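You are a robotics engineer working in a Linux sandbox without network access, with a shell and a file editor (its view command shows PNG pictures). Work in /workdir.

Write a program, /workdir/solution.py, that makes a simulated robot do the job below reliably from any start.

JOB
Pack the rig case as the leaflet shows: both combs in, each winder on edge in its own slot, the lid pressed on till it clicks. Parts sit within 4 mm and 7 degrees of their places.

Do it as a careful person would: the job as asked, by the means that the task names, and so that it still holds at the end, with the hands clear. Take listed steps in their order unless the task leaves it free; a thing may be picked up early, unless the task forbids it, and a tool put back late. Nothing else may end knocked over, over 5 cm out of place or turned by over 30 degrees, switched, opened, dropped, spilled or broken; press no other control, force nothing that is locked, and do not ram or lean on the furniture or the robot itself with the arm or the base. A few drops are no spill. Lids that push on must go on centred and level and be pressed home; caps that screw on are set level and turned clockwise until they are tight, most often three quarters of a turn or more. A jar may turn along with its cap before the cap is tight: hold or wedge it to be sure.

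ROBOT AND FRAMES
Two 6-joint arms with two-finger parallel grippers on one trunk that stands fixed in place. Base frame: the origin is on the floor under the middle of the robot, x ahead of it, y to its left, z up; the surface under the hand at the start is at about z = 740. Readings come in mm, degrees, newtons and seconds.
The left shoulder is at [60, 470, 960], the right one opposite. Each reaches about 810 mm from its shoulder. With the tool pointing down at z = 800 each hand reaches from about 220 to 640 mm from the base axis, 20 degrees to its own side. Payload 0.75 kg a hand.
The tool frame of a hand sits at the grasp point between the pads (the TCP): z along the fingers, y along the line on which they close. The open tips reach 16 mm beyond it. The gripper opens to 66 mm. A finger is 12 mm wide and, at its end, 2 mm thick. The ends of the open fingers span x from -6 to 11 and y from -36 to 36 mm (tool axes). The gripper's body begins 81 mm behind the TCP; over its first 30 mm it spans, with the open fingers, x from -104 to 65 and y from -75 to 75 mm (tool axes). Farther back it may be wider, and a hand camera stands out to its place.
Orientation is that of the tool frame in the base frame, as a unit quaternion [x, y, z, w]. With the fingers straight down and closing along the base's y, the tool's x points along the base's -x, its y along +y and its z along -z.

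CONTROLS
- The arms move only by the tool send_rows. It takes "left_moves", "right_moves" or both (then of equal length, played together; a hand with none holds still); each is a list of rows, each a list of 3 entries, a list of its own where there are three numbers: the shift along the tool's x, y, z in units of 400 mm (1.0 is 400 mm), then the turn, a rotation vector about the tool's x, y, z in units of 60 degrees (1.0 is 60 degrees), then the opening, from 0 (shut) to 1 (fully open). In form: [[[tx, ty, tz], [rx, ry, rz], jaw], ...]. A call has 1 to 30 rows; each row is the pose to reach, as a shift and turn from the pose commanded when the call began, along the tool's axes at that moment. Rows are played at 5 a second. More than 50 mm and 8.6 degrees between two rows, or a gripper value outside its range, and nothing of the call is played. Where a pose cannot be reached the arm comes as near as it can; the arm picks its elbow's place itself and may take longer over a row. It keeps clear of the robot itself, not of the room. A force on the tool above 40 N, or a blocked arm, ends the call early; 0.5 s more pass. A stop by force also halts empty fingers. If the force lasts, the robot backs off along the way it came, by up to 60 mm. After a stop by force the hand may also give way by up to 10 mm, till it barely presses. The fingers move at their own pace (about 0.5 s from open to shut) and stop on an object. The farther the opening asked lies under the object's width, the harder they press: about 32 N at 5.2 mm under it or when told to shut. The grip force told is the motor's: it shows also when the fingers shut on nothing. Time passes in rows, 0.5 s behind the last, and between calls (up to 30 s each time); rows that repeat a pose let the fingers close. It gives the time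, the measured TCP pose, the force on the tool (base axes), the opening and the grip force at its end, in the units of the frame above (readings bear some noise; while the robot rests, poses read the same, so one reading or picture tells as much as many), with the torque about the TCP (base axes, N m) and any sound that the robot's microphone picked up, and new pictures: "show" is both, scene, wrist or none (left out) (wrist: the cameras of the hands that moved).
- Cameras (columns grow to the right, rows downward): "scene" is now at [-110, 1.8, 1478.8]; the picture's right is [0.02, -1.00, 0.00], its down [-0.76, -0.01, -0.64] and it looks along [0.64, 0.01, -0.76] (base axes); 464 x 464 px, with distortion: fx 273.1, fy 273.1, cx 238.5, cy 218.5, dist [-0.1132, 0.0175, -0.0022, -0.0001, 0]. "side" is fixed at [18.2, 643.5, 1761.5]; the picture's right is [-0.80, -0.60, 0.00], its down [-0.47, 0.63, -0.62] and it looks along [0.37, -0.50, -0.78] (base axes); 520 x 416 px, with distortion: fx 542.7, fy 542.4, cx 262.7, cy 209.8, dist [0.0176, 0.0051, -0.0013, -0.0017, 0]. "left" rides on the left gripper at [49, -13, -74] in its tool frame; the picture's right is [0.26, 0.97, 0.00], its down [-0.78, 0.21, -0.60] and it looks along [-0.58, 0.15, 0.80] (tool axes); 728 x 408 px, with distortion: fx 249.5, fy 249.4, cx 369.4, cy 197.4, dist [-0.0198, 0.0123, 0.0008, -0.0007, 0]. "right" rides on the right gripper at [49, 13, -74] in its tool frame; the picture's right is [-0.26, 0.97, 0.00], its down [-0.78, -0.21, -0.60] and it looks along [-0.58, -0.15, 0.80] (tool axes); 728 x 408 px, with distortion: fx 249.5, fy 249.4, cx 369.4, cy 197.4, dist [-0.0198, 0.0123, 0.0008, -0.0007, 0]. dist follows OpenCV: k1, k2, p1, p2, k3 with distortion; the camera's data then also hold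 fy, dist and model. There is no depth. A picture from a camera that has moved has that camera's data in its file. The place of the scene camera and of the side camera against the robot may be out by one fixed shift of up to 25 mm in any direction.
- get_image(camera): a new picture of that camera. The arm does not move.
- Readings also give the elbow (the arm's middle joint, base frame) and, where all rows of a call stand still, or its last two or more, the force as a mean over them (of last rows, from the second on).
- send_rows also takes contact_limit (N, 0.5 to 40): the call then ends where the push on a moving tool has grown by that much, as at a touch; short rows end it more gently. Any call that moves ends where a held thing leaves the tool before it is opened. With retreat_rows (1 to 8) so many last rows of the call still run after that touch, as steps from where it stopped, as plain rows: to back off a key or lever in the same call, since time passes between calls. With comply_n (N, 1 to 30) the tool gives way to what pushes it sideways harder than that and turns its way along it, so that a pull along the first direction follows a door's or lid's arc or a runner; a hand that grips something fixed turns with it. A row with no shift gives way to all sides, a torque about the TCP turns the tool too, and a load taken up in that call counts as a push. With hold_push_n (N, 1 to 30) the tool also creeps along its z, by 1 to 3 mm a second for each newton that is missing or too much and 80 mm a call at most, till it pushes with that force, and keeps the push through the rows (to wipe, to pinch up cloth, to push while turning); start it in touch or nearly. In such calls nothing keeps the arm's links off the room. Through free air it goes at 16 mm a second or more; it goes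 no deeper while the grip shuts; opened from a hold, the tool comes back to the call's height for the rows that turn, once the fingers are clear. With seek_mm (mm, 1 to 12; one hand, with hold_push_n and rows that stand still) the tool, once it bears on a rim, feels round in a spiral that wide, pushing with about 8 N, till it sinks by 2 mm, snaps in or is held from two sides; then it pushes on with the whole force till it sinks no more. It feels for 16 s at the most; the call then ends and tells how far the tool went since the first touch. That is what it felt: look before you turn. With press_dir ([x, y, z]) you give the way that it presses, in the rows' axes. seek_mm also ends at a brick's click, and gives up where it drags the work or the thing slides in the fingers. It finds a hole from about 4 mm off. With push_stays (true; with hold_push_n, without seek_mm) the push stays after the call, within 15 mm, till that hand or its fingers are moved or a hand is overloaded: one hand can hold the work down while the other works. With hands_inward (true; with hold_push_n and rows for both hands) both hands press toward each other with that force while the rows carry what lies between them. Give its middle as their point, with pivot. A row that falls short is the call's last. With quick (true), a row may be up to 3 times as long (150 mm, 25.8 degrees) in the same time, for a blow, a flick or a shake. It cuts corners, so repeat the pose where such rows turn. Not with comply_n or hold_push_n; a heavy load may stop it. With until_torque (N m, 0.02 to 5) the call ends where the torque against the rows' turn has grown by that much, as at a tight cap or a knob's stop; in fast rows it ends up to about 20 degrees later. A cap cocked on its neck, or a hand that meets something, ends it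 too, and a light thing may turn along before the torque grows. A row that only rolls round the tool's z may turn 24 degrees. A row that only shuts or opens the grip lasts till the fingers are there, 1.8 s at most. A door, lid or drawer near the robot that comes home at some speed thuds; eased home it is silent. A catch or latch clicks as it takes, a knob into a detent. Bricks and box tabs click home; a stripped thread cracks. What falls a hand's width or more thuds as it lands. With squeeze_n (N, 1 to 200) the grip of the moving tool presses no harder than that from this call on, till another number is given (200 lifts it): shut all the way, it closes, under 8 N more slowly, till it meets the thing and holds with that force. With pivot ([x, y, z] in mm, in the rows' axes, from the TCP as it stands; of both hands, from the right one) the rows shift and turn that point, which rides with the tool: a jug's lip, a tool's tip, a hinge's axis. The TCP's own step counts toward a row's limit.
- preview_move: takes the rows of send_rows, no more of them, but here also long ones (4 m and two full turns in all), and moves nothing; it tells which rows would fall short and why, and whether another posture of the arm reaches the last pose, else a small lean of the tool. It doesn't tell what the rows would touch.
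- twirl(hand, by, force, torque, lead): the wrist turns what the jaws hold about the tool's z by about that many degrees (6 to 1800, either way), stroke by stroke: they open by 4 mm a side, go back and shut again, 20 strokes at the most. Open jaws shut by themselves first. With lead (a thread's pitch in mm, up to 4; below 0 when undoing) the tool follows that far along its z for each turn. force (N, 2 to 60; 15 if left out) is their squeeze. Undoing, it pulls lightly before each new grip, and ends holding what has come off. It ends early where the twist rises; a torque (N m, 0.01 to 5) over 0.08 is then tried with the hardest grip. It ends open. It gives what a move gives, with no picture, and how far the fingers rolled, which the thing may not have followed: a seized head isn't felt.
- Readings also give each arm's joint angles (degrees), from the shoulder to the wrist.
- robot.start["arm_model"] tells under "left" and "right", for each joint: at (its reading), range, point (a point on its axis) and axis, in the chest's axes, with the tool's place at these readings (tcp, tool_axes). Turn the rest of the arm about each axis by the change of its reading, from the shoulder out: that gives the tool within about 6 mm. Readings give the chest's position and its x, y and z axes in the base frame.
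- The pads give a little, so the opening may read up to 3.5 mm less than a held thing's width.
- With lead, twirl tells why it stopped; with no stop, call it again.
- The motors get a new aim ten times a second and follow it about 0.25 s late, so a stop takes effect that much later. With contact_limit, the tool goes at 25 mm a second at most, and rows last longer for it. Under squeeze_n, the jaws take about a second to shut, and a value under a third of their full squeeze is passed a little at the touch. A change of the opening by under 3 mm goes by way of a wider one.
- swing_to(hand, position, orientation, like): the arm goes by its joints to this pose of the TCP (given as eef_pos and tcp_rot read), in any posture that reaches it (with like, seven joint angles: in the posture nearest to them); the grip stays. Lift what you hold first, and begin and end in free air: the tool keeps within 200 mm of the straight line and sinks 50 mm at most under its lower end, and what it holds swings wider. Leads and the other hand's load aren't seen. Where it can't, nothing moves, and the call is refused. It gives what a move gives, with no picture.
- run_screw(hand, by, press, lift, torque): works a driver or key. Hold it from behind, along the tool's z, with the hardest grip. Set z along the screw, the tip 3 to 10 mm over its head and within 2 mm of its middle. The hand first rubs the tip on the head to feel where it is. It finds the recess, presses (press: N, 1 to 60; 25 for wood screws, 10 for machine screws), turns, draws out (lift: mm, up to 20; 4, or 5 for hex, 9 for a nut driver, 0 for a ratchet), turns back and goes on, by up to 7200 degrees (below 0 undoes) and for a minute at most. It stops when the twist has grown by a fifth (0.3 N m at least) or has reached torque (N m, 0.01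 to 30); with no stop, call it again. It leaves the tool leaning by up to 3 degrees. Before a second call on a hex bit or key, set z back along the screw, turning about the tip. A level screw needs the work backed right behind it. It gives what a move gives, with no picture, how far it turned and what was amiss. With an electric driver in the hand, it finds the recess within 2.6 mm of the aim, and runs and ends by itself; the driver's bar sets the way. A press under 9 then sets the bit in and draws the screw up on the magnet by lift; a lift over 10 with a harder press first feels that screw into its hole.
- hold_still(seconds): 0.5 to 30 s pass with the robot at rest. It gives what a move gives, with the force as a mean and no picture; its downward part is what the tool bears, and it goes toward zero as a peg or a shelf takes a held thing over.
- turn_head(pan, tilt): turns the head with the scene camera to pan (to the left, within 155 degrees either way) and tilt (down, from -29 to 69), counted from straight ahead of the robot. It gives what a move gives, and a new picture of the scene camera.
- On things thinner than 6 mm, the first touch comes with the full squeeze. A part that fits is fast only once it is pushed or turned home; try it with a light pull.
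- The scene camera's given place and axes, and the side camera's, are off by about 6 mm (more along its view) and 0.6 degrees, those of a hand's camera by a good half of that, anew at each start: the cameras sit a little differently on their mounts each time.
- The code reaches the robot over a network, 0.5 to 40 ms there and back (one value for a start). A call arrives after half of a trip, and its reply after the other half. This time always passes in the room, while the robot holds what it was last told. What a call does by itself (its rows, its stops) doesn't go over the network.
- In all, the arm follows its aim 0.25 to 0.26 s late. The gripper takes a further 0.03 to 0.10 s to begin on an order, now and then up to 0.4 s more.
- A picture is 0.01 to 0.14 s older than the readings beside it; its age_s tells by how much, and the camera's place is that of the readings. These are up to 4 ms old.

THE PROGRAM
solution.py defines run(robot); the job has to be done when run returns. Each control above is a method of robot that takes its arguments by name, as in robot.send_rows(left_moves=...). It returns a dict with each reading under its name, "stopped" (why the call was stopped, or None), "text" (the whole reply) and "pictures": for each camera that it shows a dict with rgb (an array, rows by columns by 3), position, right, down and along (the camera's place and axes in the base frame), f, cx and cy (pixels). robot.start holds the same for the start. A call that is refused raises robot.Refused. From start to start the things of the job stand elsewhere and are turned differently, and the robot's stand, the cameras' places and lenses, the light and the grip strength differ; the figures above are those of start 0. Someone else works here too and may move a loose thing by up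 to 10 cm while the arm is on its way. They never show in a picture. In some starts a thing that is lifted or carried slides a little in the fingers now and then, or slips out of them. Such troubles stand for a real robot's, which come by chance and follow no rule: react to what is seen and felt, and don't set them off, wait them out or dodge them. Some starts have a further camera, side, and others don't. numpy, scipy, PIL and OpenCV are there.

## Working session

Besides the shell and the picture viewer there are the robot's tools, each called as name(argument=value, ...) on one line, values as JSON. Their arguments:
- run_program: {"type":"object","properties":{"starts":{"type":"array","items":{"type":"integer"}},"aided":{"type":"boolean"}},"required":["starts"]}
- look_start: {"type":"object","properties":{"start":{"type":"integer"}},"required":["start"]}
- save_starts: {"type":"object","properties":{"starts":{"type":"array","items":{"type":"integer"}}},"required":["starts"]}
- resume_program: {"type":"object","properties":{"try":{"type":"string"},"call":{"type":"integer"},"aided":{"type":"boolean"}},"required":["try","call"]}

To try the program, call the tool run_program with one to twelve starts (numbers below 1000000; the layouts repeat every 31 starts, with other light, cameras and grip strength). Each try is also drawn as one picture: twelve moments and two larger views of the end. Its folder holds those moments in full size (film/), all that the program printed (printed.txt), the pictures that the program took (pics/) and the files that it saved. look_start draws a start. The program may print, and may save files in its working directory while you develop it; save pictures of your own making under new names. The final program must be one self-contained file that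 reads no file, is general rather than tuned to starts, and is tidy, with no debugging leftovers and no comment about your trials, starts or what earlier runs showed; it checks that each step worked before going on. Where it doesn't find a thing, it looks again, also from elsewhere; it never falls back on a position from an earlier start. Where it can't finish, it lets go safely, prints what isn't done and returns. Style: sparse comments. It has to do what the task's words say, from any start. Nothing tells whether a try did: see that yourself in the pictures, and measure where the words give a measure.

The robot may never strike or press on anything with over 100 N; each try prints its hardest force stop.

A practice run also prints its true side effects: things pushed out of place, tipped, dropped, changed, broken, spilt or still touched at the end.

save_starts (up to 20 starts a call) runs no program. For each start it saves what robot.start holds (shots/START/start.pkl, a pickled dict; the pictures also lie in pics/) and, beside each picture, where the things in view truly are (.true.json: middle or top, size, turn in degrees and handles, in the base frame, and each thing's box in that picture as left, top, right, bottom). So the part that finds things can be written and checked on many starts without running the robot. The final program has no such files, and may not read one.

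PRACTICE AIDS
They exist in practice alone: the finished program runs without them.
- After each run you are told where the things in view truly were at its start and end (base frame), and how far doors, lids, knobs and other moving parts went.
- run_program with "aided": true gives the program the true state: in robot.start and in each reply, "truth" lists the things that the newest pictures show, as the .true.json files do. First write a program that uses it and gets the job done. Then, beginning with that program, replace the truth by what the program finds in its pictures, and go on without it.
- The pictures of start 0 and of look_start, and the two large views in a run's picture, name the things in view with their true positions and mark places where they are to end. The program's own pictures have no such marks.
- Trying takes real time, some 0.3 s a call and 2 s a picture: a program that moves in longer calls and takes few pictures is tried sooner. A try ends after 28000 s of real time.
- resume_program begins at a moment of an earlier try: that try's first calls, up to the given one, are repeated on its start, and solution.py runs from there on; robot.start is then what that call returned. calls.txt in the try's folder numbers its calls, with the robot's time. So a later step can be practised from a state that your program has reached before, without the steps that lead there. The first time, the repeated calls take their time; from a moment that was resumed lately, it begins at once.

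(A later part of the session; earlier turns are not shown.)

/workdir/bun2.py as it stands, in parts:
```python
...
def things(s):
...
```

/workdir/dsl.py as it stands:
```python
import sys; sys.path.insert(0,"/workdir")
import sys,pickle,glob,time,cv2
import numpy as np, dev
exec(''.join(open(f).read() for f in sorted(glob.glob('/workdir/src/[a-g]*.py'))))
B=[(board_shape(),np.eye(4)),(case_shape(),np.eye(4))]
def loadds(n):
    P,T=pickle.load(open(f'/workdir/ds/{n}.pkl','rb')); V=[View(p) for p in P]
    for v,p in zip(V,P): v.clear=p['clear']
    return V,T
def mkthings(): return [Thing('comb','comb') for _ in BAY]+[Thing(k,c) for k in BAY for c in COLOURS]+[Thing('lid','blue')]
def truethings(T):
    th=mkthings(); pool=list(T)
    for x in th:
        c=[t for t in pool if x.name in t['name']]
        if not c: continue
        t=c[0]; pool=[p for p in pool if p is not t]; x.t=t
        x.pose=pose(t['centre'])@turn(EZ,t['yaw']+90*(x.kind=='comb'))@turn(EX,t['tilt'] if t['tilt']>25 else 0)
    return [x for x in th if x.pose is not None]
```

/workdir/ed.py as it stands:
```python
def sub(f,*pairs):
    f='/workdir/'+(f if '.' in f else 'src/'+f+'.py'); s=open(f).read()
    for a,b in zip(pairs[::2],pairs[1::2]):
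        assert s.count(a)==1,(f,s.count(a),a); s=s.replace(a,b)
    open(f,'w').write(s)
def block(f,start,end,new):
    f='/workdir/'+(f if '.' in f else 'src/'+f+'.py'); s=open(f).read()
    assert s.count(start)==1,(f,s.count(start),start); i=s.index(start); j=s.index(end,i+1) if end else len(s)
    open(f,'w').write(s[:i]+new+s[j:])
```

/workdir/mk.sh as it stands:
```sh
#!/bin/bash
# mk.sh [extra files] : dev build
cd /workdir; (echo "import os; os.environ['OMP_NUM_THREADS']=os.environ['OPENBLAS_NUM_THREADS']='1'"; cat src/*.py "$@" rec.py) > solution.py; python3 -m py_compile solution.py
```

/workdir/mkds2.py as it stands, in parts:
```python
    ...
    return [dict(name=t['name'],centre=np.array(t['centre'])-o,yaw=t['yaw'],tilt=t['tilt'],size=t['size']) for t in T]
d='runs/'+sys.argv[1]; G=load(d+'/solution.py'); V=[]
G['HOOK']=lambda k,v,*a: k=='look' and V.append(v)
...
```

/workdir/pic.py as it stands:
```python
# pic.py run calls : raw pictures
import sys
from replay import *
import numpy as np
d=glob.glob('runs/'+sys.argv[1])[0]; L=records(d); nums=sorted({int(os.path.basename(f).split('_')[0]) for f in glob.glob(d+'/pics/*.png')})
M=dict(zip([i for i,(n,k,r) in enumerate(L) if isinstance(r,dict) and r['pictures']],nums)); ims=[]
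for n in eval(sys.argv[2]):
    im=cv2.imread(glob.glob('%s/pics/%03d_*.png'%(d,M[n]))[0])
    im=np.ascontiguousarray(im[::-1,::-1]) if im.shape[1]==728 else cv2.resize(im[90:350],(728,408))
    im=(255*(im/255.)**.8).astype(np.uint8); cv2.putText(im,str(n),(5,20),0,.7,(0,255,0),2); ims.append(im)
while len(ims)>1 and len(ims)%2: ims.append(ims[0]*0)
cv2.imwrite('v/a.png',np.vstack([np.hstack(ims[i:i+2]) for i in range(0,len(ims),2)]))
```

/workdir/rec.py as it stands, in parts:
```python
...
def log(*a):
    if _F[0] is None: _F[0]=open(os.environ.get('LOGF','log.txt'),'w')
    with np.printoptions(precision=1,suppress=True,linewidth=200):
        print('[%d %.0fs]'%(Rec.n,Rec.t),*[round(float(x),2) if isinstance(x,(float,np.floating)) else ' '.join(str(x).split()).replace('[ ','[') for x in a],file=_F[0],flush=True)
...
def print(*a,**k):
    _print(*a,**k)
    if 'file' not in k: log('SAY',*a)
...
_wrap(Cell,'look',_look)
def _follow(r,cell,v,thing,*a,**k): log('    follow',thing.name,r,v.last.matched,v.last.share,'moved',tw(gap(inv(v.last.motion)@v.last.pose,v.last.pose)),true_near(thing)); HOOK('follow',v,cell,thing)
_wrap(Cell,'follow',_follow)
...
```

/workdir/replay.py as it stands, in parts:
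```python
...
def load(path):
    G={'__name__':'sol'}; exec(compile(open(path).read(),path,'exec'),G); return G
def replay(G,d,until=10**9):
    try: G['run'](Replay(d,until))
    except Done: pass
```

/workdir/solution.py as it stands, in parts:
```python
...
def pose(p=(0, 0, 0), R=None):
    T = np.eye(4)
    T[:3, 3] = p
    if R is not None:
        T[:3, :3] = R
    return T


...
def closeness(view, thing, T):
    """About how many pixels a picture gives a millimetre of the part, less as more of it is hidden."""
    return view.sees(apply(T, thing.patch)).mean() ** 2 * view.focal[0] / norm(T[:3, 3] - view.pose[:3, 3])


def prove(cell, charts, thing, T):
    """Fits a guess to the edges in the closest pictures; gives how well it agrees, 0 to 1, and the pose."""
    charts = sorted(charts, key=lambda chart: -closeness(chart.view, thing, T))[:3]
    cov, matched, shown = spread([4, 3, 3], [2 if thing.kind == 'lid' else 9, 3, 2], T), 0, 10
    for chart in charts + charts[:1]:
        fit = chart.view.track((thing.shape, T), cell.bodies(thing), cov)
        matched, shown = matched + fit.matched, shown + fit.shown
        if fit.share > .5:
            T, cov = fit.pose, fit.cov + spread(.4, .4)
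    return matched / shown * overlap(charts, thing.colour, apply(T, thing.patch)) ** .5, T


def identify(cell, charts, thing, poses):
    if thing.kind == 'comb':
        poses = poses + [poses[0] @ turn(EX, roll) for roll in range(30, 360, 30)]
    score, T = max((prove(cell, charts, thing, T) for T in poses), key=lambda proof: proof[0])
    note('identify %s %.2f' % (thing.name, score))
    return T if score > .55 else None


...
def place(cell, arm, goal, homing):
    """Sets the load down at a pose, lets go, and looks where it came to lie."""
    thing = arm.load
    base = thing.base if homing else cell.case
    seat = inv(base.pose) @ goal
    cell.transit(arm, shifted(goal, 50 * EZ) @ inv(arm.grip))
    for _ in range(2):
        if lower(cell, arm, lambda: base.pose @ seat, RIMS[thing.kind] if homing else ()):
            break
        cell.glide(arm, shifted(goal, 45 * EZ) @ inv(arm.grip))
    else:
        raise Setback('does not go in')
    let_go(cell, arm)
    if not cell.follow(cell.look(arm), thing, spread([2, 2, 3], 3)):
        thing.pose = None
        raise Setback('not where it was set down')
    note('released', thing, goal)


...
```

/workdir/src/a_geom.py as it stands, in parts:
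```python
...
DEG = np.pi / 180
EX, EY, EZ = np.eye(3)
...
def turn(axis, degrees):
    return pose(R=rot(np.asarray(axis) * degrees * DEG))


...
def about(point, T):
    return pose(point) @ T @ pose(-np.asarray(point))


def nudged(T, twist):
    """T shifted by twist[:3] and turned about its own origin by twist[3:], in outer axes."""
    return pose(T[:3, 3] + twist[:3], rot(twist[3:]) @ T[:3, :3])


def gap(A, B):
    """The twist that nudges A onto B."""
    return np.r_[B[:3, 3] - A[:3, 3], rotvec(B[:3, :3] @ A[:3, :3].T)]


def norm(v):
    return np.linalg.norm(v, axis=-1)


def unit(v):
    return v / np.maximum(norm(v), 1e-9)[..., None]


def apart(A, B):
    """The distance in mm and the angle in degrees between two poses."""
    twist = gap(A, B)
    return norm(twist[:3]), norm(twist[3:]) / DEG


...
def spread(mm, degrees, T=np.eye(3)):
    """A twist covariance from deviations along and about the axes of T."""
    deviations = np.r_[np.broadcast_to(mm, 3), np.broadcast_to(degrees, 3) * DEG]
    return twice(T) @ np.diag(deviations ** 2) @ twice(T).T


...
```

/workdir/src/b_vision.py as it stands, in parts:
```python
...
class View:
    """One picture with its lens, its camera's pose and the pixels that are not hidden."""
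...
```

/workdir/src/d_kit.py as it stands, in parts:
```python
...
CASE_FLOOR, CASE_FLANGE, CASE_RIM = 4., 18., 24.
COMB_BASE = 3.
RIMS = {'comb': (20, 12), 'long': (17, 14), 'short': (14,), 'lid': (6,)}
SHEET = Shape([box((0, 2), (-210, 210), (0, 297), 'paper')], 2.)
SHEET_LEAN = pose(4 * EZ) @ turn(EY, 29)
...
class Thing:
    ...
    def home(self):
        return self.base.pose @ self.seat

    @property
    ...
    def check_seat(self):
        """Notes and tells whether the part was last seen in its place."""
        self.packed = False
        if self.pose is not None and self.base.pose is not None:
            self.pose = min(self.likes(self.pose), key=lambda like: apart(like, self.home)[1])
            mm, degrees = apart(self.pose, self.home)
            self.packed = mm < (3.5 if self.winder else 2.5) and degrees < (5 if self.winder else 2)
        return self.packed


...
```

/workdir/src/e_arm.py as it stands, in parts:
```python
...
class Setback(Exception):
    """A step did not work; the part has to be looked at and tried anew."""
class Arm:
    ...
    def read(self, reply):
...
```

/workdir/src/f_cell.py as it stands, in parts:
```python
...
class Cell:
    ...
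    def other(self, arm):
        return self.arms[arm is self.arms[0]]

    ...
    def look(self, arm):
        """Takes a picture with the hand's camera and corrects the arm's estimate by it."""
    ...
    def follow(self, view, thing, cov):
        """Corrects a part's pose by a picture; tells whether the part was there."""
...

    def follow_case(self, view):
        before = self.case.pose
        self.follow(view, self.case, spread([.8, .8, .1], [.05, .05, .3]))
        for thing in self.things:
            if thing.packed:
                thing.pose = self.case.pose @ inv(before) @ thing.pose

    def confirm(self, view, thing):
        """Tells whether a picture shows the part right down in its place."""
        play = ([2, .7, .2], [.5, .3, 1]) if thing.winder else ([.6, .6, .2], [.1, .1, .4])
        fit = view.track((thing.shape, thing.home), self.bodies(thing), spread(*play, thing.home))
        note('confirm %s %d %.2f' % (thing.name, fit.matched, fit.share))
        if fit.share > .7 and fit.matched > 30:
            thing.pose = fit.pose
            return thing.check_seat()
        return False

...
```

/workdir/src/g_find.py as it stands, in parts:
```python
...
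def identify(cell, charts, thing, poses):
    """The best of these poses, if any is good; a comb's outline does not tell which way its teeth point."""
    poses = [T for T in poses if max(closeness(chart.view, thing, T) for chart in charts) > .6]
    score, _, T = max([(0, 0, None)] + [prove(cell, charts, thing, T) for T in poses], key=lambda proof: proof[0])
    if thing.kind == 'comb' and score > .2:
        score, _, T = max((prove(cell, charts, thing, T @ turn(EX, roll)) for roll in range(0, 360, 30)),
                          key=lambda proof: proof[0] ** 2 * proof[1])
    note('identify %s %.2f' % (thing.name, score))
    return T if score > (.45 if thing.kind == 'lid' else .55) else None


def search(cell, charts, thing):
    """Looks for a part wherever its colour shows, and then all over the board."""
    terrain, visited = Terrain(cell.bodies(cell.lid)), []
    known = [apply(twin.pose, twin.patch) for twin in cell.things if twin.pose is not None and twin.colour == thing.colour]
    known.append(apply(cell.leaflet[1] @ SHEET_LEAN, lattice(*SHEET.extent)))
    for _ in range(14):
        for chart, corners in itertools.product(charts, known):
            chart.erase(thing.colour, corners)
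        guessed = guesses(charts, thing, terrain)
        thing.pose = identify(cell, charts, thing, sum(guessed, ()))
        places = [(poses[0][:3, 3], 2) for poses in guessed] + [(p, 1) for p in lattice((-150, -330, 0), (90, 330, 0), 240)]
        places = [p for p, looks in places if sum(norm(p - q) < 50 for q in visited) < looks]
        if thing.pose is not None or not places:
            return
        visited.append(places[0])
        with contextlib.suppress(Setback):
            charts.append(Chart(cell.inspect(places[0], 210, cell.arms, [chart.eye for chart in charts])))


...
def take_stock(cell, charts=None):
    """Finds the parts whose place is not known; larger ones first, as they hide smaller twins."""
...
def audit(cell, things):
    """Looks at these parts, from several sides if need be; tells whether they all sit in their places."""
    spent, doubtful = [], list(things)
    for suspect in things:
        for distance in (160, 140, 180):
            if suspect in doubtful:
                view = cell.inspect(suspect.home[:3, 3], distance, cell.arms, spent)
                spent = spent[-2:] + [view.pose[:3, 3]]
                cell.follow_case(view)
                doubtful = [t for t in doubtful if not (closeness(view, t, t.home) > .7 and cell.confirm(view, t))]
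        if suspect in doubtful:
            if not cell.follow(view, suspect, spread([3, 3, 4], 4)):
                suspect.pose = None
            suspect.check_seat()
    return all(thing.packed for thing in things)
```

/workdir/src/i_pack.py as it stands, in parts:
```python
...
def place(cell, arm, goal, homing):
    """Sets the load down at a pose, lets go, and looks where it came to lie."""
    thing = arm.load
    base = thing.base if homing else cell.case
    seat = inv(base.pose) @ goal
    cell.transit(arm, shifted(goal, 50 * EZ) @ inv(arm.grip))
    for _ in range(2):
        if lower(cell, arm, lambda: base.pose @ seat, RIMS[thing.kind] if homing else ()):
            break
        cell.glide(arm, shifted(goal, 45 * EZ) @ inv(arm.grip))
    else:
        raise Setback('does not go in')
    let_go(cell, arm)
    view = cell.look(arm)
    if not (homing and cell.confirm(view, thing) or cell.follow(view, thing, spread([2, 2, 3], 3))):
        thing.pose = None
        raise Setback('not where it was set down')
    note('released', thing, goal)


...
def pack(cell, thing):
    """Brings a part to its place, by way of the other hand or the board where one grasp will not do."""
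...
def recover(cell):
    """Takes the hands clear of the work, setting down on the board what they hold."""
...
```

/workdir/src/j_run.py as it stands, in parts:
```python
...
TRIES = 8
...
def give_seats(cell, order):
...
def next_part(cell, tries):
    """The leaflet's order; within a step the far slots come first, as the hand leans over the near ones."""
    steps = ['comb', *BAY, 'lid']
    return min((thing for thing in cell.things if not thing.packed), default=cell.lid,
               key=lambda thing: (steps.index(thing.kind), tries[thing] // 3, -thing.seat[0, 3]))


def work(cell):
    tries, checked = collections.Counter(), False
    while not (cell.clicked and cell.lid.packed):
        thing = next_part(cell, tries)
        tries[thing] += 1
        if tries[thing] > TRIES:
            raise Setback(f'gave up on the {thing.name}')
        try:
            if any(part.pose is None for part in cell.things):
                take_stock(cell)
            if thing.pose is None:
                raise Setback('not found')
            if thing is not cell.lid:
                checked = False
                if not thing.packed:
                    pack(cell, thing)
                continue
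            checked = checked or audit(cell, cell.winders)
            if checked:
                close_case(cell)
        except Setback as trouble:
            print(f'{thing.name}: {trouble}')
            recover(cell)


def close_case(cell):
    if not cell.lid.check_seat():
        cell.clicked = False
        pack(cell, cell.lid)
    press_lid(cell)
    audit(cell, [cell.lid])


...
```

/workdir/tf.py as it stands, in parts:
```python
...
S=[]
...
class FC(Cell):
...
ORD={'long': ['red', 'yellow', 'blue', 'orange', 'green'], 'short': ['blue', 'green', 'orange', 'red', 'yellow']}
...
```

```bash
cd /workdir && export OMP_NUM_THREADS=1 && cat > /tmp/e.py <<'E'
from ed import *
sub('g_find','''def prove(''','''def seen_closely(charts, thing, T):
    return any(closeness(chart.view, thing, T) > .6 for chart in charts)


def prove(''',"if max(closeness(chart.view, thing, T) for chart in charts) > .6]","if seen_closely(charts, thing, T)]",
"""        thing.pose = identify(cell, charts, thing, sum(guessed, ()))
""","""        if visited or guessed and seen_closely(charts, thing, guessed[0][0]):
            thing.pose = identify(cell, charts, thing, sum(guessed, ()))
""")
E
PYTHONPATH=. python3 /tmp/e.py; NV=28 python3 tf.py r12 & cat > tconf.py <<'E'
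# confirm test on released / audit views
import sys,pickle
from replay import *
import numpy as np
out=[]
def pk(v): return dict(rgb=v.rgb.astype(np.uint8),f=v.focal[0],fy=v.focal[1],cx=v.centre[0],cy=v.centre[1],dist=v.dist,position=v.pose[:3,3],right=v.pose[:3,0],down=v.pose[:3,1],along=v.pose[:3,2],clear=v.clear)
for d in sys.argv[1:]:
    G=load(d+'/solution.py'); last=[None]
    def hook(kind,v,cell,x):
        if kind=='look': last[0]=(v,x,cell)
    def note(tag,thing=None,goal=None):
        if tag=='released':
            v,arm,cell=last[0]
            out.append((d[5:],v.n,pk(v),cell.things.index(thing),[q.pose for q in cell.things],cell.case.pose,[(t['name'],np.array(t['centre'])-G['Rec'].origin) for t in G['Rec'].truth]))
    G['HOOK']=hook; G['note']=note; replay(G,d,600)
    pickle.dump(out,open('ds/rel%s.pkl'%d.split('start')[1],'wb'))
E
python3 tconf.py runs/011_start1; wait; python3 tconf.py runs/011_start9
```

```text
== r12 [171.  -6. -12.] 3.0 0
  lid ['0.72'] 0.9 0.3 0.1;  comb ['0.79'] 0.7 0.0 0.2;  comb ['0.56'] 1.1 0.4 0.3;  long red ['0.85'] 0.2 0.0 0.3;  long orange ['0.75'] 1.2 0.0 0.3;  long yellow ['0.81'] 0.5 0.0 0.3;  long green ['0.82'] 0.8 0.5 0.2;  long blue ['0.91'] 0.9 0.2 0.7;  short red ['0.74'] 0.2 0.1 0.4;  short orange ['0.80'] 0.2 0.1 0.7;  short yellow ['0.75'] 0.8 0.1 0.5;  short green ['0.82'] 0.3 0.1 0.6;  short blue ['0.84'] 0.8 0.3 0.6;15.1s
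long green winder: does not sit right
short blue winder: does not go in
```

```bash
cd /workdir && export OMP_NUM_THREADS=1 && PYTHONPATH=. python3 -c "
from ed import *
sub('g_find',\"(.45 if thing.kind == 'lid' else .55)\",'(.55 if thing.winder else .45)')" && cat > tconf2.py <<'E'
exec(open('/workdir/tf.py').read().split("if __name__")[0])
exec(open('/workdir/src/j_run.py').read())
def note(s): S.append(' '.join(s.split()[-2:]))
for f in sys.argv[1:]:
  for d,n,p,i,poses,case,truth in pickle.load(open(f'ds/rel{f}.pkl','rb')):
    v=View(p); v.clear=p['clear']; c=FC(); c.combs=c.things[:2]; c.winders=c.things[2:12]; c.case.pose=case; give_seats(c,ORD)
    for t,P in zip(c.things,poses): t.pose=P
    x=c.things[i]
    if apart(x.pose,x.home)[0]>20: continue
    e=lambda T:min([T[:3,3]-q for nm,q in truth if x.name in nm] or [np.zeros(3)],key=norm).round(1)
    S.clear(); P=x.pose; ok=c.confirm(v,x); Q=x.pose; seat=x.seat; neg=[]
    for M in (pose(-12*EZ),pose(-6*EZ),about(15*EX,turn(EY,-10)),about(-15*EX,turn(EY,10))):
        x.seat=seat@M; neg.append(int(c.confirm(v,x)))
    print(d[-2:],n,x.name[:9],ok,S,neg,e(P),e(Q))
E
python3 tconf2.py 1 9
```

```text
t1 56 comb True ['284 0.99', '54 0.24', '87 0.37', '138 0.53', '123 0.47'] [0, 0, 0, 0] [0.1 0.  0.1] [ 0.1 -0.   0.3]
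t1 86 comb True ['265 0.93', '57 0.25', '89 0.34', '127 0.46', '110 0.39'] [0, 0, 0, 0] [-0.1 -0.6  0.7] [-0.1 -0.6  0.5]
t1 112 long gree True ['94 0.73', '57 0.47', '58 0.47', '76 0.66', '84 0.66'] [0, 0, 0, 0] [0.6 0.6 1.2] [ 0.1  0.8 -0.2]
t1 142 long oran True ['117 0.87', '62 0.50', '85 0.66', '93 0.73', '96 0.72'] [0, 0, 1, 1] [0.3 0.3 0.9] [-0.1 -0.6 -0.2]
t1 174 long blue True ['119 0.95', '70 0.60', '105 0.87', '109 0.90', '112 0.90'] [0, 1, 1, 1] [ 0.4 -0.1  1.7] [ 0.3 -0.8 -0. ]
t1 205 long yell True ['133 0.96', '57 0.46', '117 0.88', '106 0.80', '121 0.90'] [0, 1, 1, 1] [0.6 0.2 0.6] [ 0.8 -0.2  0. ]
t1 237 long red  True ['122 0.95', '67 0.58', '109 0.90', '103 0.83', '106 0.86'] [0, 1, 1, 1] [0.4 0.2 1.3] [ 0.2 -0.4  0. ]
t1 287 short yel True ['83 0.93', '35 0.45', '78 0.92', '70 0.81', '65 0.72'] [0, 1, 1, 1] [0.3 0.7 1.2] [0.3 0.6 0.4]
t1 318 short red True ['81 0.90', '38 0.47', '75 0.89', '82 0.91', '70 0.78'] [0, 1, 1, 1] [0.5 0.6 0.5] [0.4 0.6 0.2]
t1 345 short ora True ['87 0.95', '38 0.47', '75 0.86', '76 0.86', '72 0.83'] [0, 1, 1, 1] [ 0.5 -0.1  0.8] [ 0.5 -0.2  0.1]
t1 400 short gre True ['85 0.96', '52 0.64', '75 0.87', '73 0.84', '80 0.88'] [0, 1, 1, 1] [ 0.2  1.  -0.2] [0.3 1.  0.1]
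t1 426 short blu True ['78 0.95', '53 0.68', '68 0.87', '73 0.87', '78 0.95'] [0, 1, 1, 1] [ 1.1 -0.7  0.8] [ 0.7 -0.8  0.1]
t1 474 long gree True ['119 0.98', '61 0.52', '113 0.93', '106 0.89', '105 0.86'] [0, 1, 1, 1] [-0.  -0.2  0.1] [ 0.1 -0.3  0.1]
t1 517 long gree True ['117 0.98', '60 0.51', '112 0.95', '103 0.88', '104 0.87'] [0, 1, 1, 1] [ 0.9 -0.2 -0.1] [ 0.9 -0.2  0.4]
t1 556 long gree True ['115 0.96', '62 0.53', '107 0.88', '110 0.92', '103 0.87'] [0, 1, 1, 1] [ 0.7 -0.1  4.7] [ 0.3 -0.8  0.4]
t1 586 long gree True ['127 0.97', '68 0.58', '111 0.89', '107 0.84', '111 0.90'] [0, 1, 1, 1] [ 0.8 -0.4  0.3] [ 1.  -0.4  0.4]
t9 100 comb True ['228 0.83', '52 0.23', '108 0.41', '101 0.39', '102 0.38'] [0, 0, 0, 0] [-0.1 -0.1  0.8] [-0.  -0.1  0.6]
t9 133 comb True ['264 0.79', '62 0.27', '98 0.37', '120 0.40', '94 0.35'] [0, 0, 0, 0] [-0.   0.1  0.6] [0.  0.1 0.6]
t9 163 long gree True ['95 0.74', '42 0.35', '66 0.54', '72 0.61', '68 0.52'] [0, 0, 0, 0] [1.  0.3 0.8] [0.6 0.3 0.9]
t9 198 long oran True ['103 0.79', '64 0.53', '76 0.61', '93 0.75', '85 0.66'] [0, 0, 1, 0] [0.7 0.5 0.6] [0.2 0.4 0.6]
t9 226 long blue True ['123 0.93', '56 0.47', '110 0.87', '107 0.84', '95 0.74'] [0, 1, 1, 1] [-0.2 -0.4  0.4] [-0.  -0.4  0.3]
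t9 257 long yell True ['137 0.94', '59 0.45', '123 0.85', '117 0.84', '99 0.74'] [0, 1, 1, 1] [0.6 1.2 0.6] [0.5 1.3 0. ]
t9 290 long red  True ['120 0.90', '51 0.42', '110 0.87', '100 0.78', '114 0.88'] [0, 1, 1, 1] [0.4 0.5 0.8] [ 0.2 -0.1 -0.3]
t9 339 short yel True ['80 0.86', '45 0.55', '57 0.63', '66 0.73', '67 0.73'] [0, 0, 1, 1] [-0.  -0.1  1.7] [-0.3 -0.7 -0. ]
t9 382 short red False ['50 0.49', '14 0.16', '41 0.42', '37 0.39', '36 0.37'] [0, 0, 0, 0] [-0.8 -3.3  2.1] [-0.8 -3.3  2.1]
t9 434 short ora True ['99 0.81', '65 0.53', '85 0.75', '89 0.77', '74 0.63'] [0, 1, 1, 0] [-0.5  0.1  1.2] [-0.9  0.2  0. ]
t9 485 short gre True ['87 0.87', '47 0.32', '94 0.71', '69 0.72', '85 0.76'] [0, 1, 1, 1] [-0.5  0.9  0.3] [-0.3  0.9  0. ]
t9 583 short blu False ['61 0.62', '54 0.48', '46 0.43', '61 0.55', '45 0.49'] [0, 0, 0, 0] [ 0.1 -0.6  0.7] [ 0.1 -0.6  0.7]
```

```bash
cd /workdir && export OMP_NUM_THREADS=1 && grep -n "SAY" runs/011_start9/log.txt | head; awk -F'[[ ]' '($2>=352&&$2<=383)||($2>=495&&$2<=560)' runs/011_start9/log.txt | cut -c1-150 | grep -v "follow case" | sed 's/winder//; s/moved \[[^]]*\]//' ; python3 pic.py 011_start9 "(382,583)"
```

```text
573:[546 884s] SAY short blue winder: does not go in
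942:[828 1316s] SAY long green winder: does not sit right
993:[865 1366s] SAY Stopped: gave up on the long green winder. Not in place: long green winder, lid. The lid is not pressed home.
[352 587s] look left   n 390 share 0.95 corr [0.2 0. -0.1 -0.1 0.1 -0. ] w 28.9
[352 587s] follow short red  True 95 0.93  est-true [-0.6 0.8 -0.5] yaw -0.1 tilt 89.4/92
[354 592s] look left   n 323 share 0.86 corr [0.2 -0.1 -0.2 -0. -0.1 -0. ] w 28.9
[354 592s] follow short red  True 87 0.9  est-true [-0.3 -0.7 -0.2] yaw -0.2 tilt 134.8/46
[354 592s] PLAN short red  at [-126.3 76.3 74.8] right home cost 1.6 face 2 pad [12. -0. 8.] pitch -0.0 skew [0. 0. 0.] goal [24.8 -68.5 22. ] l
[356 598s] look right   n 495 share 0.94 corr [0.5 -0.1 -0.1 0.1 0.1 0. ] w 39.1
[356 598s] follow short red  True 37 0.7  est-true [-0.3 0.6 -0.1] yaw 0.0 tilt 134.3/46
[360 603s] look right   n 413 share 0.96 corr [-0.1 -0.1 0.2 0. 0. -0. ] w 25.1
[360 603s] follow short red  True 91 0.86  est-true [-0.8 0.4 -0. ] yaw -0.2 tilt 134.1/46
[361 604s]  grasp off [1. 0.2 0. -0.3 -0.2 0.2]
[366 612s] look right   n 436 share 0.97 corr [0. 0. 0.1 0. -0. 0. ] w 8.7
[366 612s] follow short red  True 65 0.8  est-true [-0.8 -0.6 0.6] yaw -0.1 tilt 134.3/46
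[368 617s] look right   n 423 share 0.82 corr [-0.2 -1. -0. 0. -0.1 -0. ] w 8.7
[368 617s] follow comb True 201 0.91  est-true [-0.7 -1.6 0.5] yaw 0.2 tilt 0.3/0
[368 617s] follow short red  True 62 0.66  est-true [-0.6 -1.5 0.7] yaw 0.1 tilt 179.7/0
[369 619s]  aligned off [-0.2 1. 31.5 0.2 0.1 0.1]
[370 620s] look right   n 380 share 0.8 corr [0.3 -0.5 -0.1 -0. 0. 0. ] w 8.7
[370 620s] follow comb True 228 0.82  est-true [-0.5 -1.6 0.5] yaw 0.3 tilt 0.3/0
[370 620s] follow short red  True 56 0.59  est-true [-0.8 -2. 0.2] yaw 0.1 tilt 179.6/1
[370 620s]  p 0.0 f 3.7 w 0 off [-0.2 0.5 31.2 0.1 0.2 -0.1]
[371 621s]  p 0.2 f 3.4 w 0 off [-0.9 -0.2 27.9 0.1 0.2 -0. ]
[372 622s]  p 0.0 f 1.5 w 0 off [-1.9 -1.1 22. -0.2 0.7 -0.1]
[373 623s]  p 0.2 f 1.0 w 0 off [0.7 0.7 18.7 -0.1 0.5 -0.1]
[374 624s]  p 0.4 f 1.6 w 0 off [0.8 0.6 17.4 -0.2 0.6 -0.1]
[375 625s]  p 0.7 f 1.2 w 0 off [1.5 1.1 16.3 -0.1 0.5 -0.1]
[376 626s]  p 0.0 f 2.4 w 0 off [-0.3 -0.2 12.4 -0.4 0.8 -0.1]
[377 626s]  p 1.3 f 2.0 w 0 off [0.2 -0.1 10.3 -0.2 0.7 -0.1]
[378 627s]  p 0.0 f 2.0 w 0 off [-0.6 -0.5 4. -0.2 0.6 -0.1]
[379 628s]  p 3.7 f 3.4 w 0 off [0.3 -0. 3.2 -0. 0.4 -0.1]
[382 632s] look right   n 498 share 0.8 corr [-0. 0.1 -0.1 0. -0. -0. ] w 65.7
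[382 632s] follow short red  True 51 0.52  est-true [-0.8 -3.3 2.1] yaw 0.3 tilt 179.6/0
[382 632s]  released off [0.3 -1.9 2.2 -0.2 -0.5 0.3]
[382 632s] PLAN short orange  at [-45.7 190.1 15.2] left aside cost 5.37 face 0 pad [0. 0. 8.] pitch 16.0 skew [0. 0. 0.] goal [-130. 150. 15.] 
[496 798s] look left   n 441 share 0.82 corr [0.1 -0.1 0. -0. 0. 0. ] w 29.3
[496 798s] follow short blue  True 96 0.95  est-true [-0. -0.4 -0.2] yaw -0.5 tilt 90.0/90
[498 803s] look left   n 324 share 0.92 corr [-0. 0.3 -0.4 -0. -0.1 -0.1] w 29.3
[498 803s] follow short blue  True 93 0.95  est-true [0.3 -0.6 -0. ] yaw 0.8 tilt 45.2/45
[498 803s] PLAN short blue  at [-124.7 76.4 73. ] right home cost 1.14 face 0 pad [12. -0. 8.] pitch -0.0 skew [0. 0. 0.] goal [-51.1 -68. 22. ]
[500 809s] look right   n 512 share 0.94 corr [0.4 -0.1 0.2 0.1 0. -0. ] w 38.8
[500 809s] follow short blue  True 40 0.73  est-true [-0. -0.3 0.2] yaw 0.4 tilt 45.6/45
[504 814s] look right   n 370 share 0.95 corr [0.2 -0.1 0.3 0. -0. -0. ] w 25.1
[504 814s] follow short blue  True 76 0.78  est-true [-0.5 0.4 0.1] yaw 0.4 tilt 44.8/45
[506 816s]  grasp off [0.4 -1.1 -0.7 -0.4 -0.6 0.5]
[511 824s] look right   n 436 share 0.96 corr [-0. -0.1 0.2 0. -0. -0. ] w 8.7
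[511 824s] follow short blue  True 60 0.75  est-true [-0.5 0.1 -0.4] yaw 0.6 tilt 45.1/45
[513 829s] look right   n 360 share 0.88 corr [-0.3 -0.1 -0. -0. 0.1 0. ] w 8.7
[513 829s] follow comb False 43 0.35  est-true [0.9 1.8 0.5] yaw 0.2 tilt 0.3/0
[513 829s] follow short blue  True 59 0.66  est-true [0.3 -0.2 0.4] yaw 0.8 tilt 0.3/0
[514 831s]  aligned off [-0.7 1.8 29.9 0.5 0.2 -0. ]
[515 832s] look right   n 338 share 0.88 corr [0.1 -0.1 0.1 -0. 0. 0. ] w 8.7
[515 832s] follow comb False 19 0.14  est-true [0.9 4.5 0.5] yaw 0.0 tilt 0.3/0
[515 832s] follow short blue  True 62 0.67  est-true [-0.1 0.1 0.2] yaw 0.3 tilt 0.1/1
[515 832s]  p 0.0 f 3.6 w 0 off [-0.9 -1.3 30.2 -0.2 0.1 0.2]
[516 833s]  p 0.5 f 3.6 w 0 off [-1.2 -1.7 27.2 -0.3 0.1 0.2]
[517 834s]  p 0.0 f 3.8 w 0 off [-1.6 -1.2 22.2 -0.4 0.2 0.3]
[518 835s]  p 0.0 f 0.8 w 0 off [-1.1 -0.8 17.5 -0.5 0.4 0.3]
[519 836s]  p 0.0 f 1.9 w 0 off [-0.9 -0.3 15.9 -0.5 0.5 0.3]
[520 837s]  p 0.8 f 2.4 w 0 off [0.7 1.2 15.1 -0.4 0.4 0.3]
[521 838s]  p 2.1 f 4.6 w 0 off [1. 1.5 15.1 -0.4 0.3 0.3]
[522 838s]  p 3.1 f 10.2 w 0 off [1.2 1.6 14.9 -0.2 0.3 0.3]
[524 844s] look right   n 298 share 0.85 corr [-0.1 0.2 -0.2 -0. 0. 0. ] w 8.7
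[524 844s] follow comb False 6 0.06  est-true [1. 4.4 0.5] yaw 0.0 tilt 0.3/0
[524 844s] follow short blue  True 59 0.63  est-true [-0.1 -0.4 1.6] yaw 1.0 tilt 1.1/2
[524 844s]  p 3.4 f 4.7 w 1 off [0.8 1.3 14.7 0.8 0.1 -0. ]
[526 849s] look right   n 303 share 0.87 corr [0.2 -0.2 -0. 0. 0. -0. ] w 8.7
[526 849s] follow comb False 19 0.18  est-true [0. 4.5 0.5] yaw 0.1 tilt 0.3/0
[526 849s] follow short blue  True 66 0.68  est-true [0.3 -0.4 1.1] yaw 0.6 tilt 1.8/3
[526 849s]  p 3.3 f 5.4 w 2 off [1.3 1.2 14.1 1.5 0.2 -0.5]
[528 855s] look right   n 299 share 0.87 corr [0.1 0. -0. 0. 0. -0. ] w 8.7
[528 855s] follow comb False 25 0.22  est-true [0.1 4.5 0.5] yaw 0.1 tilt 0.3/0
[528 855s] follow short blue  True 64 0.67  est-true [0.2 0.3 1.2] yaw 0.3 tilt 3.1/4
[528 855s]  p 2.9 f 6.8 w 3 off [1.2 0.9 13.2 2.8 0.1 -0.7]
[529 856s]  p 5.6 f 11.5 w 3 off [1.4 0.9 12.8 2.9 0.1 -0.8]
[531 858s] look right   n 385 share 0.95 corr [0.2 -0.1 -0.2 0. 0. -0. ] w 8.7
[531 858s] follow comb False 30 0.25  est-true [-0.1 4.5 0.5] yaw 0.0 tilt 0.3/0
[531 858s] follow short blue  True 73 0.8  est-true [0.1 -0.2 -0.3] yaw 0.3 tilt 1.2/1
[532 860s]  aligned off [0.1 -0.2 29.8 0. 0.1 0.2]
[533 860s] look right   n 345 share 0.9 corr [0.1 0.1 0.2 -0. 0. 0. ] w 8.7
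[533 860s] follow comb False 19 0.16  est-true [-0.2 4.5 0.4] yaw -0.0 tilt 0.3/0
[533 860s] follow short blue  True 64 0.7  est-true [0.2 -0.5 -0.7] yaw 0.2 tilt 0.5/1
[533 860s]  p 0.0 f 1.7 w 0 off [0.3 0.1 29.3 0.2 -0. 0.2]
[534 861s]  p 0.5 f 2.7 w 0 off [0.3 0.3 26.3 0.4 -0.2 0.2]
[535 862s]  p 0.0 f 2.5 w 0 off [-1.4 -1.2 21.5 0.3 -0.1 0.3]
[536 863s]  p 3.5 f 3.7 w 0 off [-0.1 -0.5 21.5 0.5 -0.4 0.3]
[538 868s] look right   n 295 share 0.85 corr [-0.2 0.1 -0.1 -0. -0. 0. ] w 8.7
[538 868s] follow comb False 19 0.19  est-true [-0. 4.4 0.4] yaw -0.0 tilt 0.3/0
[538 868s] follow short blue  True 69 0.75  est-true [-0.7 -0.5 -0.8] yaw 0.0 tilt 0.6/1
[538 868s]  p 0.0 f 1.2 w 1 off [-1.6 -0.9 16.2 0.2 -0.3 0.1]
[539 870s]  p 4.3 f -0.1 w 1 off [0.5 1.1 19. 0.3 -0.5 0.1]
[540 871s]  p 3.8 f 3.2 w 1 off [0.4 0.7 15.6 0.1 -0.4 0.1]
[542 876s] look right   n 300 share 0.88 corr [0. -0.1 -0.1 -0. 0. -0. ] w 8.7
[542 876s] follow comb False 22 0.2  est-true [0. 4.5 0.5] yaw 0.0 tilt 0.3/0
[542 876s] follow short blue  True 67 0.73  est-true [-0.6 0. -0.2] yaw -0.2 tilt 0.6/1
[542 876s]  p 2.5 f 1.7 w 2 off [2.3 0.6 13.9 0.1 -0.5 -0.2]
[543 877s]  p 4.9 f 10.2 w 2 off [2.7 0.4 13.2 0.2 -0.6 -0.2]
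[545 882s] look right   n 290 share 0.84 corr [-0. -0. 0.1 0. 0.1 -0. ] w 8.7
[545 882s] follow comb False 19 0.18  est-true [0.1 4.5 0.4] yaw 0.0 tilt 0.3/0
[545 882s] follow short blue  True 64 0.74  est-true [-0.3 -0.7 -0.6] yaw -0.1 tilt 1.9/3
[545 882s]  p 4.4 f 6.2 w 3 off [1.5 1.9 12.5 1.4 -0.8 -0.2]
[546 884s] SAY short blue : does not go in
[549 888s] look right   n 286 share 0.85 corr [-0.1 -0.1 0.1 0. 0. -0. ] w 8.7
[550 889s]  aligned off [-0.1 0.1 15.7 -0.1 -0.1 -0.1]
[551 890s] look right   n 218 share 0.8 corr [-0.2 0.1 0.1 0. 0. 0. ] w 8.7
[551 890s]  p 0.0 f 3.4 w 0 off [-0.4 -0. 15.4 -0.1 -0.1 -0.2]
[552 891s]  p 0.2 f 4.5 w 0 off [-0.6 -0.3 12.1 -0.1 -0.1 -0.1]
[553 892s]  p 0.0 f 3.8 w 0 off [-0.3 0. 8.1 -0.1 -0.1 -0.1]
[554 893s]  p 0.0 f 3.7 w 0 off [-0.7 0.2 4.6 -0.1 -0. -0.1]
[555 894s]  p 0.0 f 4.4 w 0 off [-0.9 -0.6 -0.1 -0.3 0.2 -0.1]
[558 898s] look right   n 305 share 0.87 corr [0.1 -0.1 0. -0. -0. 0. ] w 65.7
[558 898s] follow short blue  True 97 0.84  est-true [0.1 0.4 -0.3] yaw 0.4 tilt 0.4/0
[558 898s]  released off [-0.9 0.4 -0.3 0. -0.4 -0.6]
[558 898s] PLAN short blue  at [-115.9 -59.6 14.7] right home cost 0.14 face 0 pad [0. 0. 8.] pitch 16.0 skew [0. 0. 0.] goal [-50.9 -63.6 22. ]
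[560 906s] look right   n 477 share 0.78 corr [0.6 0.6 -0. 0. 0.1 0. ] w 65.7
[560 906s] follow short blue  True 78 0.91  est-true [0. 0. 0.1] yaw 0.3 tilt 0.7/0
```

View /workdir/v/a.png

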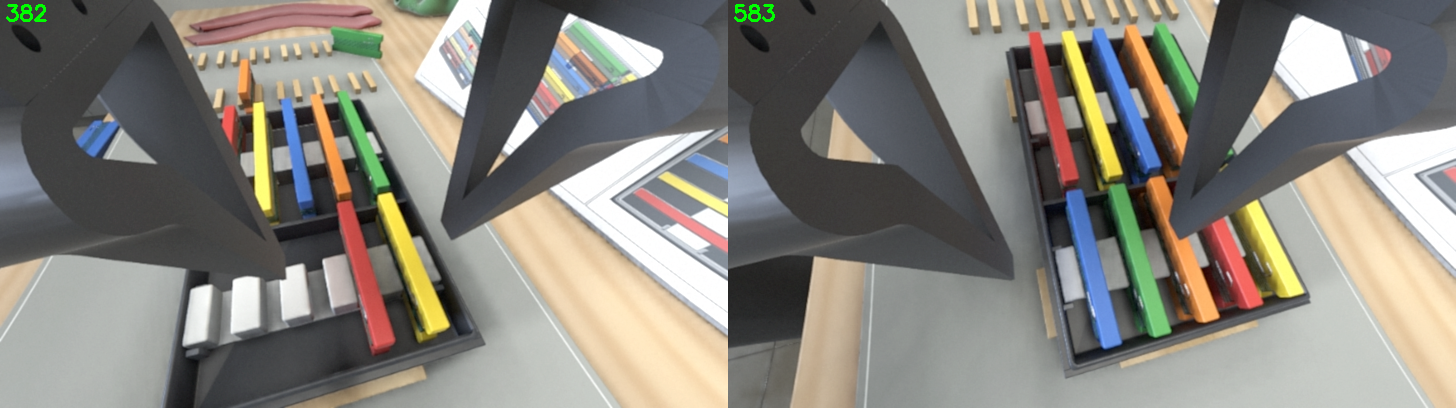

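```bash
cd /workdir && export OMP_NUM_THREADS=1 && cat > /tmp/e.py <<'E'
from ed import *
block('f_cell',"    def follow_case(","    def confirm(",'''    def follow_case(self, view):
        """Corrects the case and the combs in it, within the play that their stops leave them."""
        for thing in [self.case] + [comb for comb in self.combs if comb.packed]:
            self.follow(view, thing, np.diag((.6 * PLAY) ** 2))
            thing.pose = nudged(thing.home, np.clip(gap(thing.home, thing.pose), -PLAY, PLAY))

''')
sub('d_kit',"COMB_BASE = 3.\n","COMB_BASE = 3.\nPLAY = np.array([1.3, 1.4, .15, .08 * DEG, .08 * DEG, .6 * DEG])\n","return self.base.pose @ self.seat\n","return self.base.pose @ self.seat if self.base else np.eye(4)\n",
"""            mm, degrees = apart(self.pose, self.home)
            self.packed = mm < (3.5 if self.winder else 2.5) and degrees < (5 if self.winder else 2)
""","""            mm, degrees = ([2.6, 3.6, 3.5], 4.5) if self.winder else (2.5, 2)
            self.packed = norm(gap(self.home, self.pose)[:3] / mm) < 1 and apart(self.pose, self.home)[1] < degrees
""")
sub('i_pack',"""    view = cell.look(arm)
    if not (homing and cell.confirm(view, thing) or cell.follow(view, thing, spread([2, 2, 3], 3))):""","""    if not cell.follow(cell.look(arm), thing, spread([2, 2, 3], 3)):""")
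sub('g_find',"distance, cell.arms, spent)\n                spent = spent[-2:]","distance, cell.arms, spent, unit(EZ - EX))\n                spent = spent[-2:]","for distance in (160, 140, 180):","for distance in (170, 150, 190):")
block('j_run',"def work(","def close_case(",'''def work(cell):
    tries, checked, doubt = collections.Counter(), False, False
    while not (cell.clicked and cell.lid.packed):
        thing = next_part(cell, tries)
        tries[thing] += 1
        if tries[thing] > TRIES:
            raise Setback(f'gave up on the {thing.name}')
        try:
            if any(part.pose is None for part in cell.things):
                take_stock(cell)
            if thing.pose is None:
                raise Setback('not found')
            if thing is cell.lid:
                checked = checked or audit(cell, cell.winders)
                if checked:
                    close_case(cell)
            elif not thing.packed and (tries[thing] == 1 or audit(cell, uppermost(cell))):
                checked = False
                pack(cell, thing)
        except Setback as trouble:
            print(f'{thing.name}: {trouble}')
            recover(cell)


def uppermost(cell):
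    """The packed parts that carry no other."""
    packed = [thing for thing in cell.things if thing.packed]
    return [thing for thing in packed if all(other.base is not thing for other in packed)]


''')
sub('j_run',"tries, checked, doubt = collections.Counter(), False, False","tries, checked = collections.Counter(), False")
sub('rec.py',"def _follow(r,cell,v,thing,*a,**k): log(","def _follow(r,cell,v,thing,*a,**k): (thing.packed and norm(v.pose[:3,3]-thing.pose[:3,3])>150 and r) or log(")
E
PYTHONPATH=. python3 /tmp/e.py; ./mk.sh
```

```text
(no output)
```

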